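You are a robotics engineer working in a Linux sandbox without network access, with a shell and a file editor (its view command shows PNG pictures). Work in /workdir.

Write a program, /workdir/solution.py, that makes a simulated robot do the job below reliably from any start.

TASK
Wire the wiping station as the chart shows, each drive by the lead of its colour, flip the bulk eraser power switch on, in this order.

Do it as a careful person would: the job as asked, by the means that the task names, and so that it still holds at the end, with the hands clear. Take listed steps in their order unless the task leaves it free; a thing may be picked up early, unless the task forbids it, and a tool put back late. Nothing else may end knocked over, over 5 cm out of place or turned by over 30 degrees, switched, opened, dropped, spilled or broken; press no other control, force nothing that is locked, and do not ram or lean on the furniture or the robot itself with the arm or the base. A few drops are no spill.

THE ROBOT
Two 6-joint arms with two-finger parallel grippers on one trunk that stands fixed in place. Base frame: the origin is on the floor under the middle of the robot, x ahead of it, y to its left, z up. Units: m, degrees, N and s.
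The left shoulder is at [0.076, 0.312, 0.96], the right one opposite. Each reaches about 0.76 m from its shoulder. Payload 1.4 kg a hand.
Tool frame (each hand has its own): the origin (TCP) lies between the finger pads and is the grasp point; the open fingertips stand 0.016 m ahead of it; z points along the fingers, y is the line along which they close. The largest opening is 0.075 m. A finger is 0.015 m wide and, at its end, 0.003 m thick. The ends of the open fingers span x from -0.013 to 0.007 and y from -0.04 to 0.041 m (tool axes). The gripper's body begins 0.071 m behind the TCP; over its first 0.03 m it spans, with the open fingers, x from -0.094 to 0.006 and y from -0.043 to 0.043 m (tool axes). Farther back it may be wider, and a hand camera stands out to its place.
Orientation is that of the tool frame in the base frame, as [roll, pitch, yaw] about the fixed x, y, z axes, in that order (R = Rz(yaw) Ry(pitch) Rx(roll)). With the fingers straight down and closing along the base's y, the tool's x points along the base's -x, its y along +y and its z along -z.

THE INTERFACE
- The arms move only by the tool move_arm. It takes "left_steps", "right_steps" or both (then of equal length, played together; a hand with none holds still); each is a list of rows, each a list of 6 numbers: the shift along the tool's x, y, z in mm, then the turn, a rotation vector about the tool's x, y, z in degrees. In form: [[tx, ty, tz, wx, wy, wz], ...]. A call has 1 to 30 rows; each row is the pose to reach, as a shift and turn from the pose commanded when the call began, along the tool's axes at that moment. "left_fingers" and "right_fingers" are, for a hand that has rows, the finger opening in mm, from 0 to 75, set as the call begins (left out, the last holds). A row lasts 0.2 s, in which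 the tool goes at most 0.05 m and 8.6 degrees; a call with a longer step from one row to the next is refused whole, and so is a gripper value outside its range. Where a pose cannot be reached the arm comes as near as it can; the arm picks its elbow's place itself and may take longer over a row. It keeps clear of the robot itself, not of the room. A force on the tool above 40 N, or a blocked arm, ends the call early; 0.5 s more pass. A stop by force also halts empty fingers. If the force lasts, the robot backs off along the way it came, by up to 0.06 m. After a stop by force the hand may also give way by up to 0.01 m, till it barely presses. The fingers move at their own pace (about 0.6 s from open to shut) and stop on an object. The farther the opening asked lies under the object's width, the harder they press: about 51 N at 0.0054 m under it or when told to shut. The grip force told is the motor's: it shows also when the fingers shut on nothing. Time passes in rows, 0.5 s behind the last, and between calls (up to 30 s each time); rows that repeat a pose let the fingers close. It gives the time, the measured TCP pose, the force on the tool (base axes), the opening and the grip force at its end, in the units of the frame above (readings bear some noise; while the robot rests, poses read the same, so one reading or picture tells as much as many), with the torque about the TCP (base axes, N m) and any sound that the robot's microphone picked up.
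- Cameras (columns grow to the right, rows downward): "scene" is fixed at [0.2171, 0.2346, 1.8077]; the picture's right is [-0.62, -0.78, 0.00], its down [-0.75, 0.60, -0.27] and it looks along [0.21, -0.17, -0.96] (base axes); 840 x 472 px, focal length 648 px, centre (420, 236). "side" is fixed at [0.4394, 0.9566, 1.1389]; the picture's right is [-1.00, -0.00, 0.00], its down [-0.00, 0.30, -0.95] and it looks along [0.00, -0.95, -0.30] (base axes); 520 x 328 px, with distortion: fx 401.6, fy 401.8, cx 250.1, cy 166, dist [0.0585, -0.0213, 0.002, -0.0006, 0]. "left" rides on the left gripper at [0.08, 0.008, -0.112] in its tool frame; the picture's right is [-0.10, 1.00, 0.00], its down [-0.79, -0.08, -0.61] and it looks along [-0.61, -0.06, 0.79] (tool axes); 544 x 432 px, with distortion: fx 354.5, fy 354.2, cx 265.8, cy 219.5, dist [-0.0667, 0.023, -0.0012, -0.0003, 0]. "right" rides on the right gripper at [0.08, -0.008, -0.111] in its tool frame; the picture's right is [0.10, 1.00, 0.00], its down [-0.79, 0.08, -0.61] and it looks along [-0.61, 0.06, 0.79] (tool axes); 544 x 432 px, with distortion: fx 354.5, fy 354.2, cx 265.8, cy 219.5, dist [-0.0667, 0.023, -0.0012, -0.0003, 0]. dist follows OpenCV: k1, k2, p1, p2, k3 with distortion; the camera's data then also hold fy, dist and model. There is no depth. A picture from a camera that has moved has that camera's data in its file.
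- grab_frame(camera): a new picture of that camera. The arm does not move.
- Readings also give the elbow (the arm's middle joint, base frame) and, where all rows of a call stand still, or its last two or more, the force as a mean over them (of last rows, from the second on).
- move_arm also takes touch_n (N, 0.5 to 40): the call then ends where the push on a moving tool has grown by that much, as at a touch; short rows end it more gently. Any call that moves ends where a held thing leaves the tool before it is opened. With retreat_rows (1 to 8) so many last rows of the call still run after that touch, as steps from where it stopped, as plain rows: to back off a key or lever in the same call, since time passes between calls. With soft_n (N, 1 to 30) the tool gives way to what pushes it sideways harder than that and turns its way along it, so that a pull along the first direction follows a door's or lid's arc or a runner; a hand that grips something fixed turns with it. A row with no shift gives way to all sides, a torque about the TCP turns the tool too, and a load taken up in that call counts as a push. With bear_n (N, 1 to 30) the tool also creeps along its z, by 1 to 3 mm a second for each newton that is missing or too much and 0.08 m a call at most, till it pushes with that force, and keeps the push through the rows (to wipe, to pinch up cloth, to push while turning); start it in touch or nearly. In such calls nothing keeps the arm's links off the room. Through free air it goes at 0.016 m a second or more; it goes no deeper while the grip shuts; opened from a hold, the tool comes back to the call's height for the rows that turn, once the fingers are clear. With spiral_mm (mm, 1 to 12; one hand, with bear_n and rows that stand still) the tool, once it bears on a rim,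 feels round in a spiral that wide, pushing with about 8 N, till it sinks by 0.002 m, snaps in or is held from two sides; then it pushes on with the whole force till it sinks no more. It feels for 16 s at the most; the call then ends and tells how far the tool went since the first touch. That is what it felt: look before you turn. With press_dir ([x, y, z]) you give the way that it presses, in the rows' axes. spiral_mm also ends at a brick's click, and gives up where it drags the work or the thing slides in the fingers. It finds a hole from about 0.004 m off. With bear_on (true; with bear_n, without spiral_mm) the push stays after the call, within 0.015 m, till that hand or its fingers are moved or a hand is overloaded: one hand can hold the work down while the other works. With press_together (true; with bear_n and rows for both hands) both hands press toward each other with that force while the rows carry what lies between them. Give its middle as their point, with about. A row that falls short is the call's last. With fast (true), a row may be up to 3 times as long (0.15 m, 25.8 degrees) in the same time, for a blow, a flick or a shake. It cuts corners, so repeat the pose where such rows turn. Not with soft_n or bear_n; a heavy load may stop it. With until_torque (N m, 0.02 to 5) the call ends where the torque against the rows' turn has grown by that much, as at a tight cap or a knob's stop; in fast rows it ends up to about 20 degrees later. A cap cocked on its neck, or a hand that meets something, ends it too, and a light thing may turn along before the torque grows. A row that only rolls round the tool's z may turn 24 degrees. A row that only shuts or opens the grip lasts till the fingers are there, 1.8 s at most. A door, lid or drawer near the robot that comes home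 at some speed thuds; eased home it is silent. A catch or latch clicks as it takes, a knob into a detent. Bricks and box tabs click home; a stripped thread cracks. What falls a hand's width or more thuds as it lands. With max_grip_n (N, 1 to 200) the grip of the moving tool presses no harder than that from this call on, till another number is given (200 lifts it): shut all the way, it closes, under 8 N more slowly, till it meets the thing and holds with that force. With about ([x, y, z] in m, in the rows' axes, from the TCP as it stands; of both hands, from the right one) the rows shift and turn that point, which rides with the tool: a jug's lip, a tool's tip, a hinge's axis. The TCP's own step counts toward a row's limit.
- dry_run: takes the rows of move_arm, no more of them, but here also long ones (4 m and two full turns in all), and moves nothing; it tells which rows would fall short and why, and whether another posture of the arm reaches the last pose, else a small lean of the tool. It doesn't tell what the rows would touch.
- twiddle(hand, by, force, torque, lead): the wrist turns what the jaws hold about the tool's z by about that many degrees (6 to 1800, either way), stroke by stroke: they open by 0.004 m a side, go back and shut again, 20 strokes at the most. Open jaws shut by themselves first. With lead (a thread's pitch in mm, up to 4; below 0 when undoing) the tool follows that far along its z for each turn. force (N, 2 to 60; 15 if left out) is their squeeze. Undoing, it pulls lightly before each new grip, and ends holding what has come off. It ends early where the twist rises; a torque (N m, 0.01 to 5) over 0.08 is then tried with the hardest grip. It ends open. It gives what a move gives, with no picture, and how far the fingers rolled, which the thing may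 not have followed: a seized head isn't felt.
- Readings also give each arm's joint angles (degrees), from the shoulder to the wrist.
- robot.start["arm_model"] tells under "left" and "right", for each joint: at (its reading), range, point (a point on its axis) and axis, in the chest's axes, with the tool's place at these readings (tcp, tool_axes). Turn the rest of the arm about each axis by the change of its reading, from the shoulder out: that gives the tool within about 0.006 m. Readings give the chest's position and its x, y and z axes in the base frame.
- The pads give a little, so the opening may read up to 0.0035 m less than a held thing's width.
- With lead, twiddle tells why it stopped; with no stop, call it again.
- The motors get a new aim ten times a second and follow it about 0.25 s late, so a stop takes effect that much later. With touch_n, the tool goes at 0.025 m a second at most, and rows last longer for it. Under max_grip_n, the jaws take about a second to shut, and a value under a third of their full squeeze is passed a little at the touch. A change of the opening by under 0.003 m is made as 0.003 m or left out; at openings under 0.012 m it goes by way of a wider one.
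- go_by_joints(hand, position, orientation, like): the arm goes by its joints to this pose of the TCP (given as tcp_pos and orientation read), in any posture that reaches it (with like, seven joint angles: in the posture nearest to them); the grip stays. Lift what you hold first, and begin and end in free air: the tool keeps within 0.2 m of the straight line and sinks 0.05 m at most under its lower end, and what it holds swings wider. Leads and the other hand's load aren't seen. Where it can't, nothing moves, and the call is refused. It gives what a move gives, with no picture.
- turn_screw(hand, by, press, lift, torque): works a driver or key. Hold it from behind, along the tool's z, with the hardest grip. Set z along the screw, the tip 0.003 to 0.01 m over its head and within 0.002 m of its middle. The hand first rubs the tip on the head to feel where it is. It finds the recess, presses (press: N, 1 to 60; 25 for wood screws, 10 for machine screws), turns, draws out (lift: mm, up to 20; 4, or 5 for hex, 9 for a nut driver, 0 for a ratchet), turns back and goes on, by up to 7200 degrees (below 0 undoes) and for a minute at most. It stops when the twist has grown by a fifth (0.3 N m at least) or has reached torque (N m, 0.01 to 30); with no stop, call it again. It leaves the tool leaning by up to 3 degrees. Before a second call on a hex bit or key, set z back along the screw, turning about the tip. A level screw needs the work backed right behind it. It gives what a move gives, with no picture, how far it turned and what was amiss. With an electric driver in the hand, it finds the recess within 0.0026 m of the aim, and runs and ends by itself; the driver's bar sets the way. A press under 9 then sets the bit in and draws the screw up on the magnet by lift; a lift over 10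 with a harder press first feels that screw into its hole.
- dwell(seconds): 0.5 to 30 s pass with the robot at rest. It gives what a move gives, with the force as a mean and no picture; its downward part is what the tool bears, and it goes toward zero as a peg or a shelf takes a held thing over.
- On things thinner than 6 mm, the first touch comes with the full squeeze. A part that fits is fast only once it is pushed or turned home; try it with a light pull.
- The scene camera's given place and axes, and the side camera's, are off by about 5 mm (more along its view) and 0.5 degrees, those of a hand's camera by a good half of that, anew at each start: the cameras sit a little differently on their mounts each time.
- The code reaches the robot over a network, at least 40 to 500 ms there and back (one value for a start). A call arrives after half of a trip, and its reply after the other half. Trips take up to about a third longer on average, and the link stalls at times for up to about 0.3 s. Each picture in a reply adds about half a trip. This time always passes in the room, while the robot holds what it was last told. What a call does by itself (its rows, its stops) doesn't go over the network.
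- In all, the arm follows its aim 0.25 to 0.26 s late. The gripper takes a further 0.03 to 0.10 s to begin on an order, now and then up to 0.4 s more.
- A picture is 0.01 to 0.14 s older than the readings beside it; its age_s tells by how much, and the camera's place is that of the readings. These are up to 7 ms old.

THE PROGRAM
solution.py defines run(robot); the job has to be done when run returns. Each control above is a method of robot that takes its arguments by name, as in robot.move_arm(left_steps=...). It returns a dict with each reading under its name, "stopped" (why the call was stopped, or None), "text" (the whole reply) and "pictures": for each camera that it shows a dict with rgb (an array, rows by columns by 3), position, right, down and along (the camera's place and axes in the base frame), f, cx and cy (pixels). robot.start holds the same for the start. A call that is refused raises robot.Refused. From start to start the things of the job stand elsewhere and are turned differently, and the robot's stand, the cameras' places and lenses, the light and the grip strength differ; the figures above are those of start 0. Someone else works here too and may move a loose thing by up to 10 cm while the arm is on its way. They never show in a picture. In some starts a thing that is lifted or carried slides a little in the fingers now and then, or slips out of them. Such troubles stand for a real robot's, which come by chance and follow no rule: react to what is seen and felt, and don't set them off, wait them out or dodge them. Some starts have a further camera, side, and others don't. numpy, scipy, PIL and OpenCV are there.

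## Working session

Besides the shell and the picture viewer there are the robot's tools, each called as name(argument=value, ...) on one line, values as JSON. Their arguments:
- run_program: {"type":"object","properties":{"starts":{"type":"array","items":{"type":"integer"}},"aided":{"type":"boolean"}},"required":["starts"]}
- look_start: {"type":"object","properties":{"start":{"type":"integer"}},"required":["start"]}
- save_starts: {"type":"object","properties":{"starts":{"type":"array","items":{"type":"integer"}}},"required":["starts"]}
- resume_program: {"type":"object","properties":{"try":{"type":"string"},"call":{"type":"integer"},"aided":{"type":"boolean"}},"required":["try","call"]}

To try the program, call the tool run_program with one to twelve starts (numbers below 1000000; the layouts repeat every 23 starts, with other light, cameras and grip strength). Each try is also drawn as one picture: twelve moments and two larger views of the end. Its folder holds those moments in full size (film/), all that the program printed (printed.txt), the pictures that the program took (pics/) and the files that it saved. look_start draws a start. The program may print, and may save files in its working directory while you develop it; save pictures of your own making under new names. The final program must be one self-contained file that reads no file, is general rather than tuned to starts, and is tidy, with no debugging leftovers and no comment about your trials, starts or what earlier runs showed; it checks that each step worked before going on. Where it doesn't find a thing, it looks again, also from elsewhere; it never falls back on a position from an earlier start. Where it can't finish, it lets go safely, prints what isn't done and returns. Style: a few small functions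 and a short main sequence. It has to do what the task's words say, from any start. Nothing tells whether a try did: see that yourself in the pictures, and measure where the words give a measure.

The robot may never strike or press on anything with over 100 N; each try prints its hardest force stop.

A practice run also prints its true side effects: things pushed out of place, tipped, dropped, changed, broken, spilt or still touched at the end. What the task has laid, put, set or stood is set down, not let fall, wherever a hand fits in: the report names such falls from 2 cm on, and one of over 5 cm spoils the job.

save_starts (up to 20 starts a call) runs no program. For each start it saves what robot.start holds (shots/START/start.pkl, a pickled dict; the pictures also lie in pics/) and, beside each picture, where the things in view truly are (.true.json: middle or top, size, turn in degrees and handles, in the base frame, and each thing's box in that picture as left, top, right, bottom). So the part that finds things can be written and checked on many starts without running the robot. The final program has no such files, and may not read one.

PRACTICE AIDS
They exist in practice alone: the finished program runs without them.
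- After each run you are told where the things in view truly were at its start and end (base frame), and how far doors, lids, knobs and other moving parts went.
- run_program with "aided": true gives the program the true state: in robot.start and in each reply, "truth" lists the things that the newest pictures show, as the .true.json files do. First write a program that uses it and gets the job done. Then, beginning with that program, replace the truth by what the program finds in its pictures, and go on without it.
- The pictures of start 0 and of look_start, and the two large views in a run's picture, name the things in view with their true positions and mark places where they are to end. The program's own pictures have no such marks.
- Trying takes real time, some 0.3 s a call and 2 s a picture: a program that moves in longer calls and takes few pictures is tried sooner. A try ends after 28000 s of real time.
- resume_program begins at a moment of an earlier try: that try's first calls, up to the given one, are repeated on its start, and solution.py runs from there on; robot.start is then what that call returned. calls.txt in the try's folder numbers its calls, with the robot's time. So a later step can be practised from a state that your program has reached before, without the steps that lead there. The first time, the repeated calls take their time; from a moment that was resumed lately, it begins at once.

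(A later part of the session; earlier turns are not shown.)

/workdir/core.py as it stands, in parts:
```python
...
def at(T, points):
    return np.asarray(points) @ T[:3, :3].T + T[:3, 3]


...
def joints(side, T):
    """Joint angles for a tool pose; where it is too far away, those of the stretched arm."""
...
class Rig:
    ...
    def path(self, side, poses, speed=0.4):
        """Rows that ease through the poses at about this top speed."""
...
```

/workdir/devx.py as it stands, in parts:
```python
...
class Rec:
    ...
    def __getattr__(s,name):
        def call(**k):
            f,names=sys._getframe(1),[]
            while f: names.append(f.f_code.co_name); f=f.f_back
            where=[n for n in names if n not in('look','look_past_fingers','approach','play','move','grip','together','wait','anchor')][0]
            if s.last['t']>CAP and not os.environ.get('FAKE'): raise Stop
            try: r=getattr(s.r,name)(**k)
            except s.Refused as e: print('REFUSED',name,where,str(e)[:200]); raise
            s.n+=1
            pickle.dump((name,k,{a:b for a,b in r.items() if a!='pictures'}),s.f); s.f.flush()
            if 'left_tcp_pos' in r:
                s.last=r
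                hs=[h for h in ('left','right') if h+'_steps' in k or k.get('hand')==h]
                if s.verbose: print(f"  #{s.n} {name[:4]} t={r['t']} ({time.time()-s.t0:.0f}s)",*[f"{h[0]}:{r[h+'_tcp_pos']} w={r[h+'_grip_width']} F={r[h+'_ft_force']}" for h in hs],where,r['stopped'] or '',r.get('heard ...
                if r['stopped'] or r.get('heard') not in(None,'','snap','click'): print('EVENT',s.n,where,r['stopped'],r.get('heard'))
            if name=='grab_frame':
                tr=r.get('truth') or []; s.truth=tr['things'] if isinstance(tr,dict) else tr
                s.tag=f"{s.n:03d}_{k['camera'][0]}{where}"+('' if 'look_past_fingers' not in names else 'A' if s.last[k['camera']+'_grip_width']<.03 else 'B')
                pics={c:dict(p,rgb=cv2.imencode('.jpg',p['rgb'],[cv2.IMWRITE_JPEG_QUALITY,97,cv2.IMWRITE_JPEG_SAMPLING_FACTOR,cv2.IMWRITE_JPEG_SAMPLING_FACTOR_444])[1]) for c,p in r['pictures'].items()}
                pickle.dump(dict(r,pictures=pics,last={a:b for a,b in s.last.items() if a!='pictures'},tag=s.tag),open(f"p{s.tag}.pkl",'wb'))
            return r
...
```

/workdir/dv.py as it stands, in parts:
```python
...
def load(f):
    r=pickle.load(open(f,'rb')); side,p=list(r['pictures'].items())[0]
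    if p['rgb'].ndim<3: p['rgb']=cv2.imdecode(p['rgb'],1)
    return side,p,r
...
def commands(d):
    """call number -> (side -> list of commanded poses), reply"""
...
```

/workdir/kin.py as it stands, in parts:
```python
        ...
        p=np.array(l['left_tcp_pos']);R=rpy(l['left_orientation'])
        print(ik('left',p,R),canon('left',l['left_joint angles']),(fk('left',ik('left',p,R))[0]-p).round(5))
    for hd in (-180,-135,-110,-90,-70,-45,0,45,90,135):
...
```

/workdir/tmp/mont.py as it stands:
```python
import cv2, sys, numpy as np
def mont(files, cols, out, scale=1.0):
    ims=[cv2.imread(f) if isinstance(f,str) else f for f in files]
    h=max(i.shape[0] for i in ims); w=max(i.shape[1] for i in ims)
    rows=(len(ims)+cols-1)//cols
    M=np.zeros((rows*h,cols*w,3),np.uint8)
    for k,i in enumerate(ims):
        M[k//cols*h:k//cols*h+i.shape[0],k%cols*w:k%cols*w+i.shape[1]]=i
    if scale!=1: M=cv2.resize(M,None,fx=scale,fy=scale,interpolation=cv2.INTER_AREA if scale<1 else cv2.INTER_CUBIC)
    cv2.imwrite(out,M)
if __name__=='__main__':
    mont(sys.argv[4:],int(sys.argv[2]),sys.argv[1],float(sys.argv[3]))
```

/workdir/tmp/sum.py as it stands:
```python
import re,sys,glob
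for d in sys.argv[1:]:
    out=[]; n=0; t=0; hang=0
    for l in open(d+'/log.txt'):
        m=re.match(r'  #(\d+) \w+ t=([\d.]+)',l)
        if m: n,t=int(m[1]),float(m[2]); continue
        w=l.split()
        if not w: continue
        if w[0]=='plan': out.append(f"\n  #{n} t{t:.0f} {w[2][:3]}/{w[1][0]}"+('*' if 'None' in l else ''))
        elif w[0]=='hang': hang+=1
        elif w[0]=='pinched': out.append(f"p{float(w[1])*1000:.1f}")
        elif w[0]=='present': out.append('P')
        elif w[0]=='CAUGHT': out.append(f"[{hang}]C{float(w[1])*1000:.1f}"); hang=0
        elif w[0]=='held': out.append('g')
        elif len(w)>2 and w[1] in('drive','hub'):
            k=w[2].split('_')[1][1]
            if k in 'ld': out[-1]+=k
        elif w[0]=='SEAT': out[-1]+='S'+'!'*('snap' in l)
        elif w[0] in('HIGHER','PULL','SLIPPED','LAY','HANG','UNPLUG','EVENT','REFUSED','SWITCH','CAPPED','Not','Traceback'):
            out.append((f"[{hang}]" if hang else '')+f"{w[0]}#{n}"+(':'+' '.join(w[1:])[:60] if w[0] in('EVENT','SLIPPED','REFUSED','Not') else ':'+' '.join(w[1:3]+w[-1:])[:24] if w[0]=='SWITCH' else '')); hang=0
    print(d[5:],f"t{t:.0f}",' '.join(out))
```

```bash
cd /workdir && python3 tmp/sum.py runs/025_start{1,2,3,4,5,6,7,10,11,12,14,15}; cat tmp/show.py; cat tmp/ins.sh
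```

```text
025_start1 t1000 
  #28 t30 whi/r p1.6 [2]C16.0 [4]C16.0 gldS! gldlSSSS! 
  #96 t160 blu/r p2.0 [4]C16.0 P [6]C16.0 gldS! gllldSSSSS PULL#173 gldldlldld PULL#196 gldldldldld PULL#221 HANG#221 UNPLUG#222 PULL#230 EVENT#231:231 pull_out None pop PULL#231 [14]LAY#265 
  #272 t522 ora/r p2.0 [2]C16.0 [2]C16.0 gldS! gldS! 
  #332 t637 yel/l p1.6 [2]C16.4 [2]C16.4 gldS! gldSS! 
  #389 t743 blu/l p0.0 
  #403 t759 blu/l p1.2 [14]LAY#443 
  #450 t862 red/l p1.6 [2]C16.0 [2]C16.4 gldS! gldS! 
  #505 t966 gre/l p2.0 [2]CAPPED#521
025_start2 t1004 
  #28 t39 yel/l p2.0 [2]C16.2 [4]C16.2 glS! glS! 
  #84 t163 gre/l p2.0 [4]C16.2 [4]C16.2 gldS! gldS! 
  #147 t310 red/l p1.4 [2]C16.2 [4]C16.5 [4]C16.5 glSS! gldS! 
  #225 t487 whi/r p1.7 [2]C16.5 [2]C16.2 P [4]C16.2 glldS! glldSSS HIGHER#301S EVENT#305:305 seat stopped in row 8 (right hand): the force on the tooS! 
  #312 t683 blu/r p2.0 [2]C16.2 [2]C16.2 glldlS PULL#355 gldldSSSSS PULL#378 PULL#379 glldSS! 
  #402 t865 ora/r p2.0 [2]C16.2 [2]C16.5 [2]C16.5 gldS! glll CAPPED#463
025_start3 t1000 
  #28 t38 whi/r p2.1 [2]C16.3 [6]C16.2 gllldS! gldS! 
  #95 t189 ora/r p2.1 [2]C15.9 [4]C16.1 gldS! gldS! 
  #154 t316 blu/r p1.2 [2]C16.1 [4]C15.9 gldS! gllldS! 
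  #222 t462 red/l p1.9 [2]C16.1 [2]C16.2 gldS! glldSS! 
  #281 t589 yel/l p2.0 [2]C16.3 [2]C15.9 gldS! glS PULL#330 PULL#331 glS PULL#340 glS PULL#349 HANG#349 UNPLUG#350 PULL#358 EVENT#359:359 pull_out None pop PULL#359 [2]C16.1 glldS! REFUSED#386:go_by_joints gauge it found no way there; nothing moved g REFUSED#388:move_arm land row 14 steps farther than a row can; nothing ml REFUSED#390:move_arm land row 14 steps farther than a row can; nothing ml REFUSED#392:move_arm land row 15 steps farther than a row can; nothing ml REFUSED#394:move_arm land row 15 steps farther than a row can; nothing ml REFUSED#396:move_arm land row 15 steps farther than a row can; nothing ml REFUSED#398:move_arm pull_out row 1 steps farther than a row can; nothin PULL#400 REFUSED#400:move_arm pull_out row 1 steps farther than a row can; nothin PULL#401 g REFUSED#405:move_arm land row 14 steps farther than a row can; nothing ml REFUSED#407:move_arm land row 15 steps farther than a row can; nothing ml REFUSED#409:move_arm land row 15 steps farther than a row can; nothing ml REFUSED#411:move_arm land row 15 steps farther than a row can; nothing ml REFUSED#413:move_arm land row 15 steps farther than a row can; nothing ml PULL#417 g REFUSED#420:move_arm land row 14 steps farther than a row can; nothing ml REFUSED#422:move_arm land row 14 steps farther than a row can; nothing ml REFUSED#424:move_arm land row 14 steps farther than a row can; nothing ml REFUSED#426:move_arm land row 14 steps farther than a row can; nothing ml REFUSED#428:move_arm land row 14 steps farther than a row can; nothing ml PULL#432 HANG#432 UNPLUG#433 PULL#441 REFUSED#441:move_arm pull_out row 2 steps farther than a row can; nothin PULL#442 HANG#445 UNPLUG#446 PULL#454 REFUSED#454:move_arm pull_out row 2 steps farther than a row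 can; nothin PULL#455 HANG#458 UNPLUG#459 PULL#467 REFUSED#467:move_arm pull_out row 2 steps farther than a row can; nothin PULL#468 LAY#473 
  #480 t915 gre/l* p2.2 LAY#487 
  #494 t938 gre/l* p2.0 LAY#501 
  #508 t961 gre/l p2.0 [2]CAPPED#523
025_start4 t789 
  #28 t32 yel/l p2.1 [2]C16.1 [2]C16.1 glldS! glS! 
  #83 t138 gre/l p2.1 [2]C16.1 [2]C16.4 glllldS! gldS! 
  #144 t260 red/l p2.1 [2]C16.1 [2]C16.1 gllldS! gllldS! 
  #212 t388 whi/r p2.1 [2]C16.1 [4]C16.1 gldS! gllldSSSSS PULL#280 PULL#281 
  #288 t535 ora/r p2.1 [2]C16.1 [2]C16.1 gldSS! gldS! 
  #345 t647 blu/r p1.8 [2]C16.1 [2]C16.1 gldS! gldSSS! SWITCH#410:12 0.84 -0.0037037573037 SWITCH#420:18 0.90 -0.0035710256773 SWITCH#430:26 0.88 -0.0040292199523 Not#432:done: all leads are wired, but the switch is still off.
025_start5 t1004 
  #28 t33 whi/r p2.0 [2]C16.1 [2]C16.1 gllllldS! gldS! 
  #92 t161 ora/r p1.6 [2]C16.1 [2]C16.2 gllldS! glldS! 
  #153 t282 blu/r p1.8 [2]C16.2 [2]C16.1 gllS PULL#192 PULL#193 gllS PULL#204 PULL#205 gllSS PULL#218 HANG#218 [2]C16.1 glSS PULL#241 PULL#242 glS PULL#251 PULL#252 glSSS PULL#265 PULL#266 HANG#266 [14]LAY#300 
  #307 t586 blu/r p2.4 P [8]C16.2 [14]LAY#371 
  #383 t773 red/l p0.0 
  #397 t794 red/l p0.0 
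  #411 t814 red/l p1.4 [2]C16.3 [2]C16.4 glldS! gldS! 
  #468 t924 blu/l p1.4 [10]CAPPED#499
025_start6 t942 
  #28 t35 yel/l p1.9 [2]C16.3 [4]C16.0 gldSS! glldS! 
  #93 t169 gre/l p1.9 [2]C16.3 [6]C16.0 glldS! glldS! 
  #160 t313 red/l p0.0 
  #174 t334 red/l p0.6 [2]C0.0 [2]C16.3 [4]C16.3 gllldS! gldS! 
  #252 t498 ora/r p1.9 [2]C16.0 [6]C16.0 gldS! glllldS! 
  #321 t648 whi/r p2.2 [2]C16.0 [4]C16.0 gllldS! gldlSS! 
  #388 t790 blu/r p0.0 
  #402 t811 blu/r p1.9 [2]C16.0 [2]C16.0 gllldS! gldS! SWITCH#467:12 click 0.0045385281709
025_start7 t913 
  #28 t37 ora/r p2.1 [2]C16.1 [2]C16.1 glldS! gldSS! 
  #88 t163 blu/r p2.1 [4]C16.1 [2]C16.1 gldS! gllldSS! 
  #154 t310 whi/r p2.4 [2]C16.1 [6]C16.1 glldS! gldSS! 
  #227 t465 yel/l p2.1 [2]C16.1 [2]C16.1 gllldS! glldldldS PULL#292 glS PULL#301 glS! 
  #314 t643 gre/l p2.1 [2]C16.1 [2]C16.1 gllldS! gldS HIGHER#370S! 
  #378 t777 red/l p2.1 [2]C16.1 [2]C16.1 gldS! gllldS! SWITCH#443:12 click 0.0038305996886
025_start10 t1001 
  #28 t37 gre/l p2.1 [2]C16.4 [2]C16.4 gldS! gldS! 
  #83 t153 yel/l p2.1 [2]C16.2 [2]C16.2 gldSS! REFUSED#125:go_by_joints connect it found no way there; nothing moved glldSS EVENT#140:140 seat stopped in row 5 (right hand): the arm was blocked;S EVENT#143:143 seat stopped in row 5 (right hand): the arm was blocked;S! 
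  #150 t292 red/l EVENT#157:157 touch_table stopped in row 15 (left hand): the arm was b EVENT#159:159 touch_table stopped in row 15 (left hand): the arm was b p0.0 
  #169 t327 red/l p2.1 [2]C16.2 [2]C15.3 glldSSS EVENT#214:214 seat stopped in row 5 (left hand): the arm was blocked (S EVENT#217:217 seat stopped in row 6 (left hand): the arm was blocked (S PULL#220 glllldSSSSS PULL#245 gllSSSSS PULL#264 HANG#264 [4]C16.2 gldS! gllS PULL#303 glS PULL#312 glS PULL#321 HANG#321 UNPLUG#322 EVENT#330:330 pull_out None pop PULL#330 P [4]C14.9 [2]C15.3 gllldS! gllSSSSS PULL#393 gllS PULL#404 glSSS PULL#417 HANG#417 UNPLUG#418 EVENT#426:426 pull_out None pop PULL#426 [14]LAY#460 
  #467 t939 red/l p1.7 [4]C16.4 CAPPED#492
025_start11 t859 
  #28 t39 whi/r p2.0 [2]C16.0 [2]C16.3 gldS! gldS! 
  #83 t156 ora/r p2.0 [2]C16.0 [2]C16.3 gldS! gldS! 
  #138 t272 blu/r p2.0 [2]C16.3 [2]C16.3 gllldS! gldS! 
  #205 t408 yel/l p2.0 [2]C16.3 [2]C16.0 gldS! glllS PULL#258 glldlldld PULL#279 glldllldS! 
  #304 t608 gre/l p2.2 [2]C16.0 [2]C16.0 glldS! glS! 
  #359 t724 red/l p1.5 [2]C16.0 [4]C16.0 gldS! gldS! SWITCH#424:12 click 0.0051708264178
025_start12 t1002 
  #28 t36 yel/l p2.0 [2]C16.2 [4]C16.2 glldS! gldldS! 
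  #94 t179 gre/l p2.0 [4]C16.2 P [8]C16.2 glldS! gldS! 
  #170 t351 red/l p1.2 [2]C16.2 [4]C16.2 gldS! gldS! 
  #234 t485 whi/r p1.7 [2]C16.2 [2]C16.2 gldS! gldS! 
  #289 t602 ora/r p2.0 [2]C16.2 [2]C16.2 gllldS! glldS! 
  #350 t730 blu/r p1.2 [2]C16.2 [2]C15.9 glS PULL#387 PULL#388 glS PULL#397 PULL#398 glS PULL#407 PULL#408 HANG#408 [8]C16.2 glldSSSS EVENT#451:451 seat stopped in row 6 (left hand): the arm was blocked; S PULL#454 gllSSSSS PULL#473 glS HIGHER#484SS CAPPED#488
025_start14 t872 
  #28 t36 yel/l p2.1 [2]C16.1 [2]C16.1 gldS! gldS! 
  #83 t150 gre/l p2.1 [4]C16.1 [2]C16.1 glldS! gldS! 
  #144 t283 red/l p1.6 [4]C16.1 [2]C16.1 gldS! gldS! 
  #208 t415 whi/r p2.1 [4]C16.1 [2]C16.1 gldllldS! glS! 
  #273 t562 ora/r p1.8 [4]C16.1 P [4]C16.1 glld EVENT#322:322 seat stopped in row 6 (right hand): the force on the tooS! glldllSS! 
  #349 t738 blu/r p2.1 [2]C16.1 [2]C16.1 gllldS! gldS! SWITCH#414:12 click 0.0035438471796
025_start15 t1003 
  #28 t33 whi/r p1.9 [4]C16.1 P [6]C16.1 glldS! glldSSSSS PULL#106 PULL#107 
  #114 t208 ora/r p2.2 [4]C16.3 [4]C16.3 glllldS! gllldS! 
  #187 t360 blu/r p1.7 EVENT#196:196 hand_over None pop, thud, thud, thud, thud [2]C16.3 [2]C16.3 glllll PULL#230 glllll PULL#245 glllll PULL#260 HANG#260 [2]C16.1 glllll PULL#287 glllll PULL#302 glllll PULL#317 HANG#317 [2]C16.1 glllll PULL#344 glllll PULL#359 glllll PULL#374 HANG#374 [8]C16.3 glllll PULL#413 glllll PULL#428 glllll PULL#443 HANG#443 [2]C16.3 glllll PULL#470 glllll PULL#485 glllll PULL#500 LAY#502 
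  #509 t998 blu/r CAPPED#511
import sys,pickle,cv2,glob,numpy as np
sys.path.insert(0,'/workdir/tmp')
from mont import mont
def img(f,flip=True):
    r=pickle.load(open(f,'rb')); k,p=list(r['pictures'].items())[0]; im=(p['rgb'] if p['rgb'].ndim==3 else cv2.imdecode(p['rgb'],1))[...,::-1]
    if flip and k in('left','right'): im=im[::-1,::-1]
    im=im.copy()
    if k=='scene': im=cv2.resize(im,(544,306),interpolation=cv2.INTER_AREA)
    cv2.putText(im,f.replace('runs/','').replace('.pkl',''),(3,14),0,.5,(0,0,0),3); cv2.putText(im,f.replace('runs/','').replace('.pkl',''),(3,14),0,.5,(0,255,255),1)
    return im
if __name__=='__main__':
    mont([img(f) for f in sys.argv[3:]],int(sys.argv[1]),'/workdir/tmp/a.png',float(sys.argv[2]))
#!/bin/bash
# ins.sh rundir from to
awk -v a=$2 -v b=$3 '/^  #[0-9]/{n=substr($1,2)+0; next} n>=a && n<=b' $1/log.txt | sed -E 's/TRUE/T/; s/ +/ /g; s/\[ /[/g; s/ \]/]/g' | cut -c1-${4:-170}
```

```bash
cd /workdir && ls runs/025_start15/ | grep -E 'p(1[01]|18|19|20)' | tr '\n' ' '; ls runs/025_start15/film | tr '\n' ' '; grep -nE '#(18[0-9]|19[0-9]) ' runs/025_start15/log.txt | cut -c1-220; grep plan runs/025_start15/log.txt
```

```text
p101_rseat.pkl p103_rseat.pkl p105_rseat.pkl p111_srun.pkl p113_rpick_leadA.pkl p115_rpick_leadB.pkl p117_rpinch.pkl p180_rdraw_back.pkl p184_srun.pkl p186_rpick_leadA.pkl p188_rpick_leadB.pkl p190_rpinch.pkl p199_lspot.pkl p201_lspot.pkl p204_lcatch.pkl p209_rspot.pkl 00_0s.png 01_38s.png 02_83s.png 03_128s.png 04_186s.png 05_255s.png 06_324s.png 07_444s.png 08_624s.png 09_769s.png 10_903s.png 11_1003s.png 207:  #181 move t=351.7 (1910s) r:[0.4364, 0.0239, 0.7911] w=0.0161 F=[-1.1, -2.3, 0.0] seat  snap
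209:  #182 move t=353.1 (1916s) r:[0.4363, 0.0234, 0.7908] w=0.0319 F=[0.4, -0.7, -0.7] leave  
210:  #183 move t=355.9 (1924s) r:[0.3055, -0.2882, 1.04] w=0.0319 F=[-1.0, 1.7, -2.1] leave  
212:  #185 move t=358.9 (1933s) r:[0.4915, -0.3098, 0.9359] w=0.0 F=[-6.4, -1.4, -2.4] pick_lead  
213:  #187 move t=360.3 (1937s) r:[0.4917, -0.3103, 0.9364] w=0.0749 F=[-2.4, -0.7, -0.7] pick_lead  
215:  #189 move t=364.9 (1951s) r:[0.5973, -0.2517, 0.8162] w=0.0749 F=[-1.2, -0.8, 0.6] pinch  
216:  #191 move t=366.0 (1962s) r:[0.5862, -0.2539, 0.7673] w=0.036 F=[8.7, 2.3, -1.7] pinch  
217:  #192 move t=368.0 (1972s) r:[0.5927, -0.2536, 0.7592] w=0.0355 F=[-0.7, 0.7, 11.8] touch_table  
219:  #193 move t=369.3 (1978s) r:[0.6009, -0.2503, 0.7581] w=0.0017 F=[-7.5, 0.0, 10.7] pinch  
220:  #194 move t=371.0 (1991s) r:[0.5905, -0.2521, 0.8019] w=0.0017 F=[6.7, 2.7, -1.8] pinch  
222:  #195 move t=372.6 (2009s) r:[0.4826, -0.2712, 0.9053] w=0.0017 F=[11.0, 6.7, -18.8] hand_over  
223:  #196 move t=376.4 (2049s) l:[0.3586, 0.1249, 0.979] w=0.0322 F=[-0.5, 0.4, 2.3] r:[0.3622, -0.0127, 1.0989] w=0.0017 F=[-0.5, -0.7, 1.8] hand_over  pop, thud, thud, thud, thud
225:  #197 move t=377.6 (2059s) l:[0.4098, 0.1267, 0.9729] w=0.0749 F=[-5.2, -0.3, -2.3] spot  
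226:  #198 dwel t=381.2 (2078s) spot  
plan right white [ 0.399  -0.267   0.7557] 0.07800000000000004 0.04 [  2.  -97.8   0. ]
plan right orange [ 0.47   -0.236   0.7557] 0.08000000000000004 0.04 [  2.4 -90.3   0. ]
plan right blue [ 0.5998 -0.2491  0.7545] 0.08800000000000005 0.04 [  4.3 -72.1  40. ]
plan right blue [ 0.53   -0.257   0.7557] 0.07800000000000004 0.026 [  2.7 -71.8   0. ]
```

```bash
cd /workdir && python3 tmp/show.py 3 1 runs/025_start15/p111_srun.pkl runs/025_start15/p184_srun.pkl runs/025_start15/p188_rpick_leadB.pkl runs/025_start15/p190_rpinch.pkl runs/025_start15/p115_rpick_leadB.pkl runs/025_start15/p117_rpinch.pkl
```

```text
(no output)
```

View /workdir/tmp/a.png

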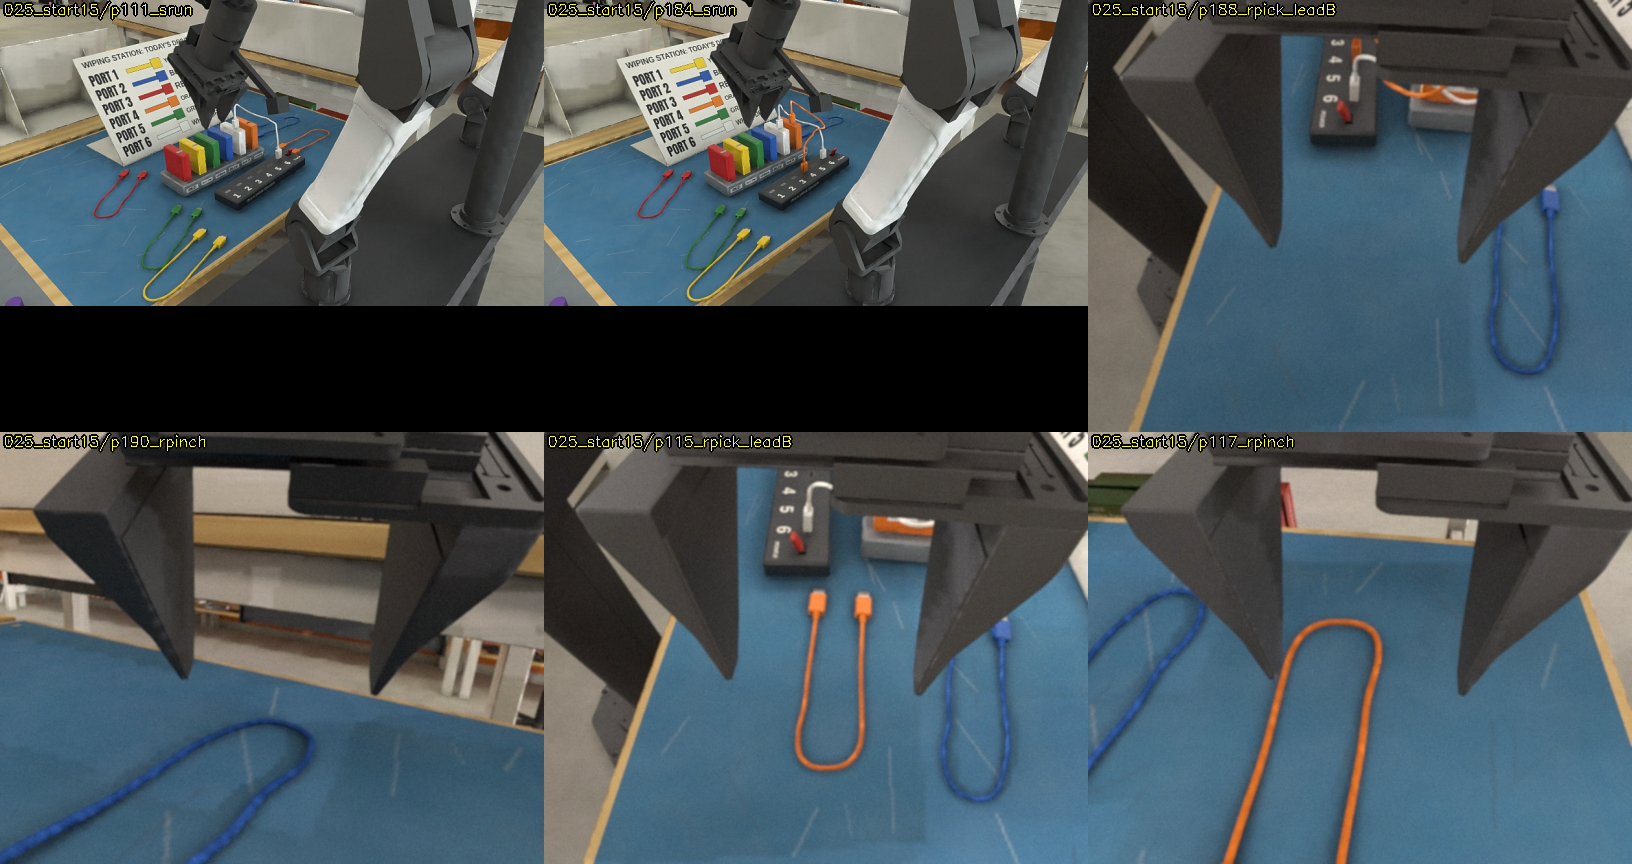

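```bash
cd /workdir && cat > tmp/d1.py <<'E'
import sys; sys.path.insert(0,'/workdir')
from dv import *
d='runs/025_start15'
C=commands(d)
for n in (189,191,192,194,195,196):
    rows,r=C[n]
    for T in rows['right'][::2]+rows['right'][-1:]:
        print(n,T[:3,3].round(3),'cam',at(T,[0.08,-0.008,-0.112]).round(3),at(T,[0.1,0,-0.13]).round(3))
im=cv2.imdecode(pickle.load(open(d+'/p184_srun.pkl','rb'))['pictures']['scene']['rgb'],1)[...,::-1]
a=cv2.resize(im[60:330,230:560],None,fx=3,fy=3,interpolation=cv2.INTER_CUBIC)
cv2.imwrite('tmp/a.png',a)
E
python3 tmp/d1.py; grep CALIB runs/025_start15/log.txt; ls runs/025_start15 | grep -v pkl; python3 - <<'E'
import pickle
for d in (15,4,6):
    s=pickle.load(open(f'/workdir/runs/025_start{d}/rec.pkl','rb'))[2]
    print(list(s['pictures']))
E
```

```text
189 [ 0.496 -0.312  0.935] cam [ 0.497 -0.37   1.06 ] [ 0.487 -0.385  1.081]
189 [ 0.499 -0.311  0.933] cam [ 0.474 -0.36   1.059] [ 0.459 -0.371  1.08 ]
189 [ 0.504 -0.306  0.927] cam [ 0.449 -0.333  1.05 ] [ 0.428 -0.337  1.069]
189 [ 0.514 -0.293  0.915] cam [ 0.432 -0.286  1.025] [ 0.408 -0.279  1.04 ]
189 [ 0.531 -0.277  0.897] cam [ 0.436 -0.228  0.985] [ 0.415 -0.211  0.993]
189 [ 0.553 -0.263  0.88 ] cam [ 0.465 -0.178  0.942] [ 0.45  -0.154  0.946]
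189 [ 0.576 -0.255  0.867] cam [ 0.504 -0.145  0.909] [ 0.496 -0.118  0.91 ]
189 [ 0.594 -0.251  0.853] cam [ 0.54  -0.128  0.884] [ 0.538 -0.1    0.884]
189 [ 0.599 -0.25   0.811] cam [ 0.544 -0.127  0.842] [ 0.542 -0.099  0.842]
191 [ 0.597 -0.249  0.781] cam [ 0.542 -0.126  0.812] [ 0.54  -0.098  0.812]
191 [ 0.597 -0.249  0.781] cam [ 0.542 -0.126  0.812] [ 0.54  -0.098  0.812]
192 [ 0.597 -0.249  0.774] cam [ 0.543 -0.126  0.806] [ 0.541 -0.098  0.805]
192 [ 0.598 -0.249  0.756] cam [ 0.544 -0.126  0.787] [ 0.541 -0.098  0.787]
192 [ 0.598 -0.249  0.735] cam [ 0.543 -0.126  0.766] [ 0.541 -0.098  0.766]
192 [ 0.597 -0.249  0.721] cam [ 0.543 -0.126  0.752] [ 0.541 -0.098  0.752]
192 [ 0.597 -0.249  0.721] cam [ 0.543 -0.126  0.752] [ 0.541 -0.098  0.752]
194 [ 0.598 -0.249  0.732] cam [ 0.544 -0.127  0.763] [ 0.541 -0.099  0.763]
194 [ 0.597 -0.251  0.781] cam [ 0.542 -0.128  0.81 ] [ 0.54  -0.1    0.809]
194 [ 0.592 -0.254  0.819] cam [ 0.537 -0.13   0.847] [ 0.535 -0.102  0.846]
194 [ 0.592 -0.254  0.819] cam [ 0.537 -0.13   0.847] [ 0.535 -0.102  0.846]
195 [ 0.579 -0.254  0.845] cam [ 0.519 -0.136  0.884] [ 0.515 -0.108  0.885]
195 [ 0.516 -0.256  0.915] cam [ 0.441 -0.164  0.984] [ 0.432 -0.138  0.992]
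195 [ 0.449 -0.257  0.954] cam [ 0.362 -0.192  1.039] [ 0.348 -0.17   1.05 ]
195 [ 0.449 -0.257  0.954] cam [ 0.362 -0.192  1.039] [ 0.348 -0.17   1.05 ]
196 [ 0.447 -0.252  0.965] cam [ 0.352 -0.195  1.047] [ 0.337 -0.174  1.058]
196 [ 0.442 -0.243  0.992] cam [ 0.331 -0.202  1.063] [ 0.312 -0.184  1.072]
196 [ 0.433 -0.232  1.024] cam [ 0.308 -0.215  1.079] [ 0.284 -0.201  1.085]
196 [ 0.42  -0.222  1.062] cam [ 0.286 -0.232  1.094] [ 0.259 -0.225  1.095]
196 [ 0.406 -0.204  1.096] cam [ 0.275 -0.244  1.105] [ 0.247 -0.243  1.1  ]
196 [ 0.403 -0.122  1.095] cam [ 0.286 -0.197  1.096] [ 0.26  -0.203  1.089]
196 [ 0.386 -0.058  1.096] cam [ 0.288 -0.155  1.088] [ 0.264 -0.167  1.081]
196 [ 0.363 -0.008  1.096] cam [ 0.284 -0.12   1.083] [ 0.262 -0.135  1.074]
196 [ 0.363 -0.008  1.096] cam [ 0.284 -0.12   1.083] [ 0.262 -0.135  1.074]
CALIBRATED {'left': array([-0.5362, -0.0356, -0.0642,  0.0857,  2.7638, -2.2739]), 'right': array([-0.4211,  0.2708,  0.3844, -0.2457,  1.494 , -3.8405])} [0.562  0.0682 0.8437] [ 0.      0.     -2.2567] 1.84255284325584 6 ['yellow', 'blue', 'red', 'orange', 'green', 'white']
calls.txt
film
film.png
log.txt
pics
printed.txt
solution.py
['scene', 'right', 'left', 'side']
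['scene', 'right', 'left', 'side']
['scene', 'right', 'left', 'side']
```

View /workdir/tmp/a.png

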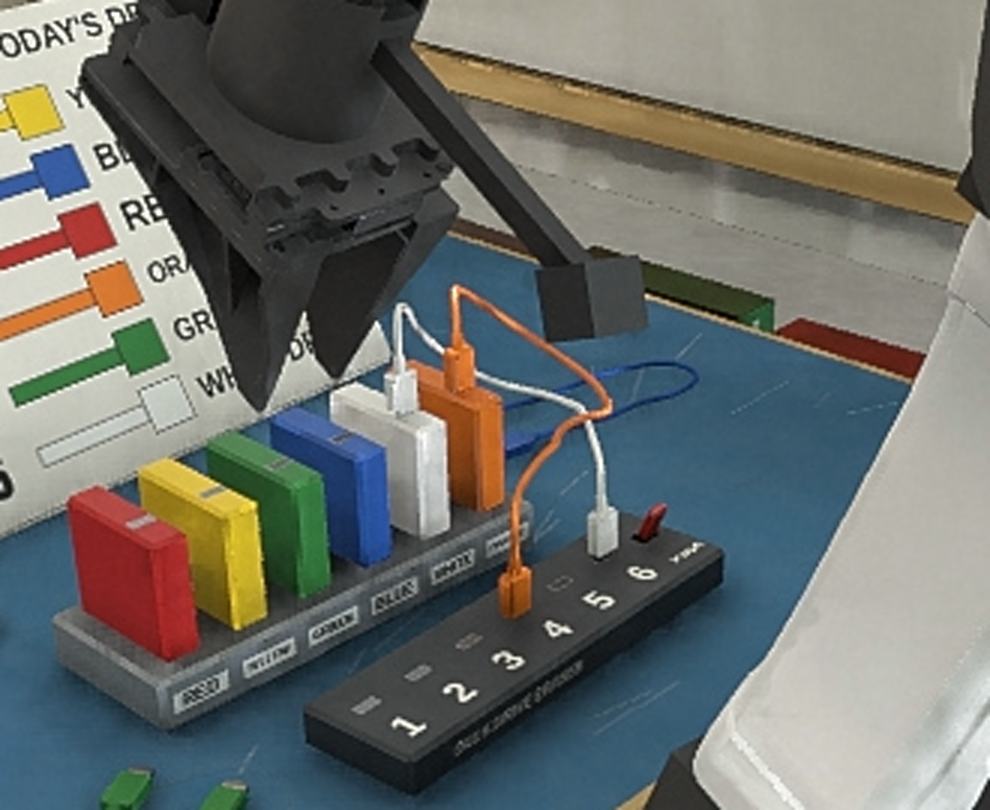

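```bash
cd /workdir && cat > tmp/d2.py <<'E'
import sys; sys.path.insert(0,'/workdir')
from dv import *
for d,ns in (('runs/025_start10',(123,124,125,126,127,128)),('runs/025_start3',(383,384,385,386,387))):
    C=commands(d)
    for n in ns:
        rows,r=C[n]
        print(d,n,r.get('stopped'),r['text'][:420].replace('\n',' | '))
        for s in rows:
            print('   cmd',s,len(rows[s]),rows[s][-1][:3,3],joints(s,rows[s][-1]).round(1))
        if 'right_tcp_pos' in r: print('   R',r['right_tcp_pos'],r['right_joint angles'],'L',r['left_tcp_pos'],r['left_joint angles'], r['right_elbow'],r['left_elbow'])
E
python3 tmp/d2.py; cat tmp/short.py | head -20; python3 tmp/short.py runs/025_start* 2>&1 | tail -40 | cut -c1-260
```

```text
runs/025_start10 123 None t: 247.5 | left_tcp_pos: [0.5592, 0.1331, 0.8581] | left_orientation: [178.2, 57.6, -177.7] | left_ft_force: [-3.2, 1.6, -0.3] | left_wrist_torque: [-0.04, -0.02, 0.0] | left_grip_width: 0.0319 | left_grip_force: 0.1 | left_joint angles: [24.8, 32.6, 0.0, 108.9, -15.5, 114.3, 15.5] | left_elbow: [0.2071, 0.232, 1.182] | right_tcp_pos: [0.521, -0.0102, 0.9659] | right_orientation: [-176.5, 53.4, -131.5] | right_ft_force: [-3.7, -0.8, -0.2]
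   cmd left 1 [0.5591 0.1331 0.858 ] [-24.8  32.6 108.9 -15.6  24.4  15.5]
   R [0.521, -0.0102, 0.9659] [29.5, 25.6, 0.0, 90.4, 11.5, 78.2, -11.5] L [0.5592, 0.1331, 0.8581] [24.8, 32.6, 0.0, 108.9, -15.5, 114.3, 15.5] [0.177, -0.234, 1.1979] [0.2071, 0.232, 1.182]
runs/025_start10 124 None t: 250.1 | left_tcp_pos: [0.2974, 0.2814, 1.0307] | left_orientation: [178.3, 28.7, -179.4] | left_ft_force: [-1.2, -0.9, -3.8] | left_wrist_torque: [0.0, -0.07, 0.05] | left_grip_width: 0.0319 | left_grip_force: 0.0 | left_joint angles: [7.0, -22.9, 0.0, 113.0, 61.6, 95.3, 6.7] | left_elbow: [-0.0219, 0.3099, 1.203] | right_tcp_pos: [0.5211, -0.0101, 0.966] | right_orientation: [-176.5, 53.5, -131.4] | right_ft_force: [-4.0, -1.3, -0.3] | 
   cmd left 9 [0.2931 0.2812 1.0364] [ -6.7 -23.  111.6  63.6   4.6   6.2]
   R [0.5211, -0.0101, 0.966] [29.5, 25.6, 0.0, 90.3, 11.5, 78.2, -11.5] L [0.2974, 0.2814, 1.0307] [7.0, -22.9, 0.0, 113.0, 61.6, 95.3, 6.7] [0.177, -0.234, 1.1979] [-0.0219, 0.3099, 1.203]
runs/025_start10 125 None t: 252.3 | left_tcp_pos: [0.2947, 0.2812, 1.031] | left_orientation: [178.5, 28.1, -179.7] | left_ft_force: [-1.3, -0.9, -4.1] | left_wrist_torque: [0.01, -0.11, 0.06] | left_grip_width: 0.0319 | left_grip_force: 0.1 | left_joint angles: [6.8, -22.9, 0.0, 112.8, 62.4, 94.8, 6.3] | left_elbow: [-0.0219, 0.3099, 1.203] | right_tcp_pos: [0.4048, 0.1687, 0.9062] | right_orientation: [-174.2, 53.5, -166.9] | right_ft_force: [-3.6, -9.0, -0.9] | 
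   cmd right 8 [0.3884 0.1797 0.9003] [ 66.8  54.8  55.1  37.1 -52.5 -46.8]
   R [0.4048, 0.1687, 0.9062] [62.8, 50.4, 0.0, 59.9, 33.0, 132.5, 38.0] L [0.2947, 0.2812, 1.031] [6.8, -22.9, 0.0, 112.8, 62.4, 94.8, 6.3] [0.1621, -0.101, 1.128] [-0.0219, 0.3099, 1.203]
runs/025_start10 126 None t: 253.8 | left_tcp_pos: [0.2948, 0.2815, 1.0311] | left_orientation: [178.5, 28.1, -179.7] | left_ft_force: [-1.4, -1.5, -2.7] | left_wrist_torque: [0.03, -0.03, 0.05] | left_grip_width: 0.0319 | left_grip_force: 0.1 | left_joint angles: [6.7, -22.9, 0.0, 112.7, 62.4, 94.8, 6.2] | left_elbow: [-0.0219, 0.3099, 1.203] | right_tcp_pos: [0.422, 0.1706, 0.8305] | right_orientation: [-171.9, 58.3, -171.5] | right_ft_force: [0.3, -0.1, 1.7] | ri
   cmd right 3 [0.4105 0.1879 0.8234] [ 66.3  67.1  52.   27.1 -58.9 -49.1]
   R [0.422, 0.1706, 0.8305] [63.0, 60.9, 0.0, 60.0, 23.4, 140.1, 41.9] L [0.2948, 0.2815, 1.0311] [6.7, -22.9, 0.0, 112.7, 62.4, 94.8, 6.2] [0.1739, -0.077, 1.089] [-0.0219, 0.3099, 1.203]
runs/025_start10 127 None taken
runs/025_start10 128 None t: 255.4 | left_tcp_pos: [0.2949, 0.2816, 1.0313] | left_orientation: [178.5, 28.1, -179.7] | left_ft_force: [-0.2, -1.7, -2.0] | left_wrist_torque: [0.02, -0.07, 0.04] | left_grip_width: 0.0319 | left_grip_force: 0.1 | left_joint angles: [6.7, -22.9, 0.0, 112.7, 62.4, 94.8, 6.2] | left_elbow: [-0.0219, 0.3099, 1.203] | right_tcp_pos: [0.4739, 0.1663, 0.8149] | right_orientation: [-174.3, 60.5, -177.2] | right_ft_force: [-4.2, -10.0, 1.7]
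   cmd right 2 [0.4586 0.1848 0.8119] [ 61.8  75.2  39.1  27.8 -56.9 -44.3]
   R [0.4739, 0.1663, 0.8149] [58.6, 69.3, 0.0, 48.5, 22.6, 140.6, 39.9] L [0.2949, 0.2816, 1.0313] [6.7, -22.9, 0.0, 112.7, 62.4, 94.8, 6.2] [0.199, -0.072, 1.053] [-0.0219, 0.3099, 1.203]
runs/025_start3 383 None t: 790.1 | left_tcp_pos: [0.6137, 0.1263, 0.851] | left_orientation: [177.8, 57.1, 156.2] | left_ft_force: [-0.9, 1.1, 0.0] | left_wrist_torque: [-0.05, 0.02, -0.06] | left_grip_width: 0.032 | left_grip_force: 0.1 | left_joint angles: [16.6, 41.0, 0.0, 96.7, -14.7, 86.2, -3.9] | left_elbow: [0.245, 0.245, 1.1593] | right_tcp_pos: [0.5246, -0.0116, 0.9735] | right_orientation: [-180.0, 56.3, -133.3] | right_ft_force: [-3.9, -1.7, -0.9] | rig
   cmd left 1 [0.6152 0.1263 0.8524] [-16.6  41.   96.7 -15.2  -3.9  -3.9]
   R [0.5246, -0.0116, 0.9735] [28.0, 24.9, 0.0, 91.4, 8.9, 74.6, -10.6] L [0.6137, 0.1263, 0.851] [16.6, 41.0, 0.0, 96.7, -14.7, 86.2, -3.9] [0.1761, -0.2379, 1.2001] [0.245, 0.245, 1.1593]
runs/025_start3 384 None t: 792.6 | left_tcp_pos: [0.2977, 0.2817, 1.0338] | left_orientation: [-179.8, 29.0, 177.8] | left_ft_force: [-1.2, -0.2, -2.9] | left_wrist_torque: [-0.05, -0.1, -0.08] | left_grip_width: 0.032 | left_grip_force: 0.1 | left_joint angles: [4.7, -23.1, 0.0, 112.5, 61.6, 91.0, 2.1] | left_elbow: [-0.023, 0.307, 1.2031] | right_tcp_pos: [0.5248, -0.0116, 0.9736] | right_orientation: [-179.9, 56.3, -133.3] | right_ft_force: [-4.5, -0.7, -0.9]
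   cmd left 9 [0.2926 0.284  1.0366] [ -4.7 -23.2 111.6  63.7   1.9   3.1]
   R [0.5248, -0.0116, 0.9736] [28.0, 24.9, 0.0, 91.4, 8.9, 74.6, -10.6] L [0.2977, 0.2817, 1.0338] [4.7, -23.1, 0.0, 112.5, 61.6, 91.0, 2.1] [0.176, -0.238, 1.199] [-0.023, 0.307, 1.2031]
runs/025_start3 385 None t: 795.0 | left_tcp_pos: [0.2924, 0.2829, 1.0322] | left_orientation: [-179.9, 27.6, 177.8] | left_ft_force: [-1.0, -0.4, -2.9] | left_wrist_torque: [-0.04, -0.05, -0.06] | left_grip_width: 0.032 | left_grip_force: 0.0 | left_joint angles: [4.6, -23.1, 0.0, 112.5, 63.1, 91.0, 2.2] | left_elbow: [-0.023, 0.307, 1.2031] | right_tcp_pos: [0.3809, 0.1671, 0.9052] | right_orientation: [177.7, 56.8, -177.4] | right_ft_force: [-3.5, -8.5, -0.4] | 
   cmd right 8 [0.3848 0.1649 0.9024] [ 65.8  47.2  68.6  28.4 -49.5 -47.4]
   R [0.3809, 0.1671, 0.9052] [65.6, 45.6, 0.0, 70.3, 26.9, 136.7, 45.3] L [0.2924, 0.2829, 1.0322] [4.6, -23.1, 0.0, 112.5, 63.1, 91.0, 2.2] [0.1461, -0.11, 1.1449] [-0.023, 0.307, 1.2031]
runs/025_start3 386 None t: 795.9 | left_tcp_pos: [0.2924, 0.2829, 1.0323] | left_orientation: [-179.9, 27.6, 177.9] | left_ft_force: [-1.3, -0.3, -3.8] | left_wrist_torque: [-0.05, -0.01, -0.06] | left_grip_width: 0.032 | left_grip_force: 0.2 | left_joint angles: [4.6, -23.1, 0.0, 112.4, 63.1, 91.0, 2.2] | left_elbow: [-0.023, 0.307, 1.2031] | right_tcp_pos: [0.3894, 0.1714, 0.9004] | right_orientation: [176.6, 57.8, 178.9] | right_ft_force: [-3.5, -8.4, -1.0] | r
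   cmd right 3 [0.4587 0.1675 0.8242] [ 59.9  81.6  18.2  53.4 -53.4 -59.1]
   R [0.3894, 0.1714, 0.9004] [65.4, 48.8, 0.0, 66.0, 28.9, 138.7, 47.7] L [0.2924, 0.2829, 1.0323] [4.6, -23.1, 0.0, 112.4, 63.1, 91.0, 2.2] [0.1511, -0.101, 1.134] [-0.023, 0.307, 1.2031]
runs/025_start3 387 None taken
import sys,re; sys.path.insert(0,'/workdir')
from dv import *
for d in sys.argv[1:]:
    C=commands(d)
    for n,(rows,r) in C.items():
        t=r.get('text','')
        if 'out of reach' in t or 'clear' in t or r.get('stopped'):
            print(d[-7:],n,{s:(R[-1][:3,3].round(3).tolist(),round(np.degrees(np.arctan2(-R[-1][0,1],R[-1][1,1]))),r[s+'_tcp_pos']) for s,R in rows.items()},t.split('\n')[0][:330])
start10 125 {'right': ([0.388, 0.18, 0.9], 1, [0.4048, 0.1687, 0.9062])} t: 252.3
start10 140 {'right': ([0.461, 0.185, 0.791], -5, [0.4632, 0.1813, 0.7913])} t: 278.3
start10 143 {'right': ([0.464, 0.182, 0.79], 2, [0.4619, 0.1832, 0.7901])} t: 281.2
start10 155 {'left': ([0.583, 0.34, 0.622], 105, [0.5915, 0.3418, 0.7533])} t: 302.5
start10 157 {'left': ([0.583, 0.34, 0.617], 105, [0.5838, 0.3401, 0.7421])} t: 307.1
start10 159 {'left': ([0.581, 0.34, 0.611], 105, [0.5979, 0.343, 0.7562])} t: 311.8
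start10 214 {'left': ([0.548, 0.179, 0.85], 4, [0.5452, 0.1777, 0.8512])} t: 425.8
start10 217 {'left': ([0.546, 0.178, 0.85], 4, [0.5382, 0.1786, 0.8505])} t: 429.1
start12 451 {'left': ([0.552, 0.036, 0.876], 6, [0.5515, 0.0335, 0.8769])} t: 944.0
start14 322 {'right': ([0.579, -0.051, 0.859], 9, [0.5804, -0.051, 0.8565])} t: 689.4
_start2 70 {'right': ([0.4, 0.158, 0.905], -3, [0.4036, 0.1535, 0.9096])} t: 140.5
_start2 305 {'right': ([0.47, -0.037, 0.798], 0, [0.4671, -0.0357, 0.7953])} t: 672.5
_start3 386 {'right': ([0.459, 0.167, 0.824], -12, [0.3894, 0.1714, 0.9004])} t: 795.9
_start6 75 {'right': ([0.386, 0.154, 0.902], -1, [0.388, 0.1513, 0.9048])} t: 139.3
```

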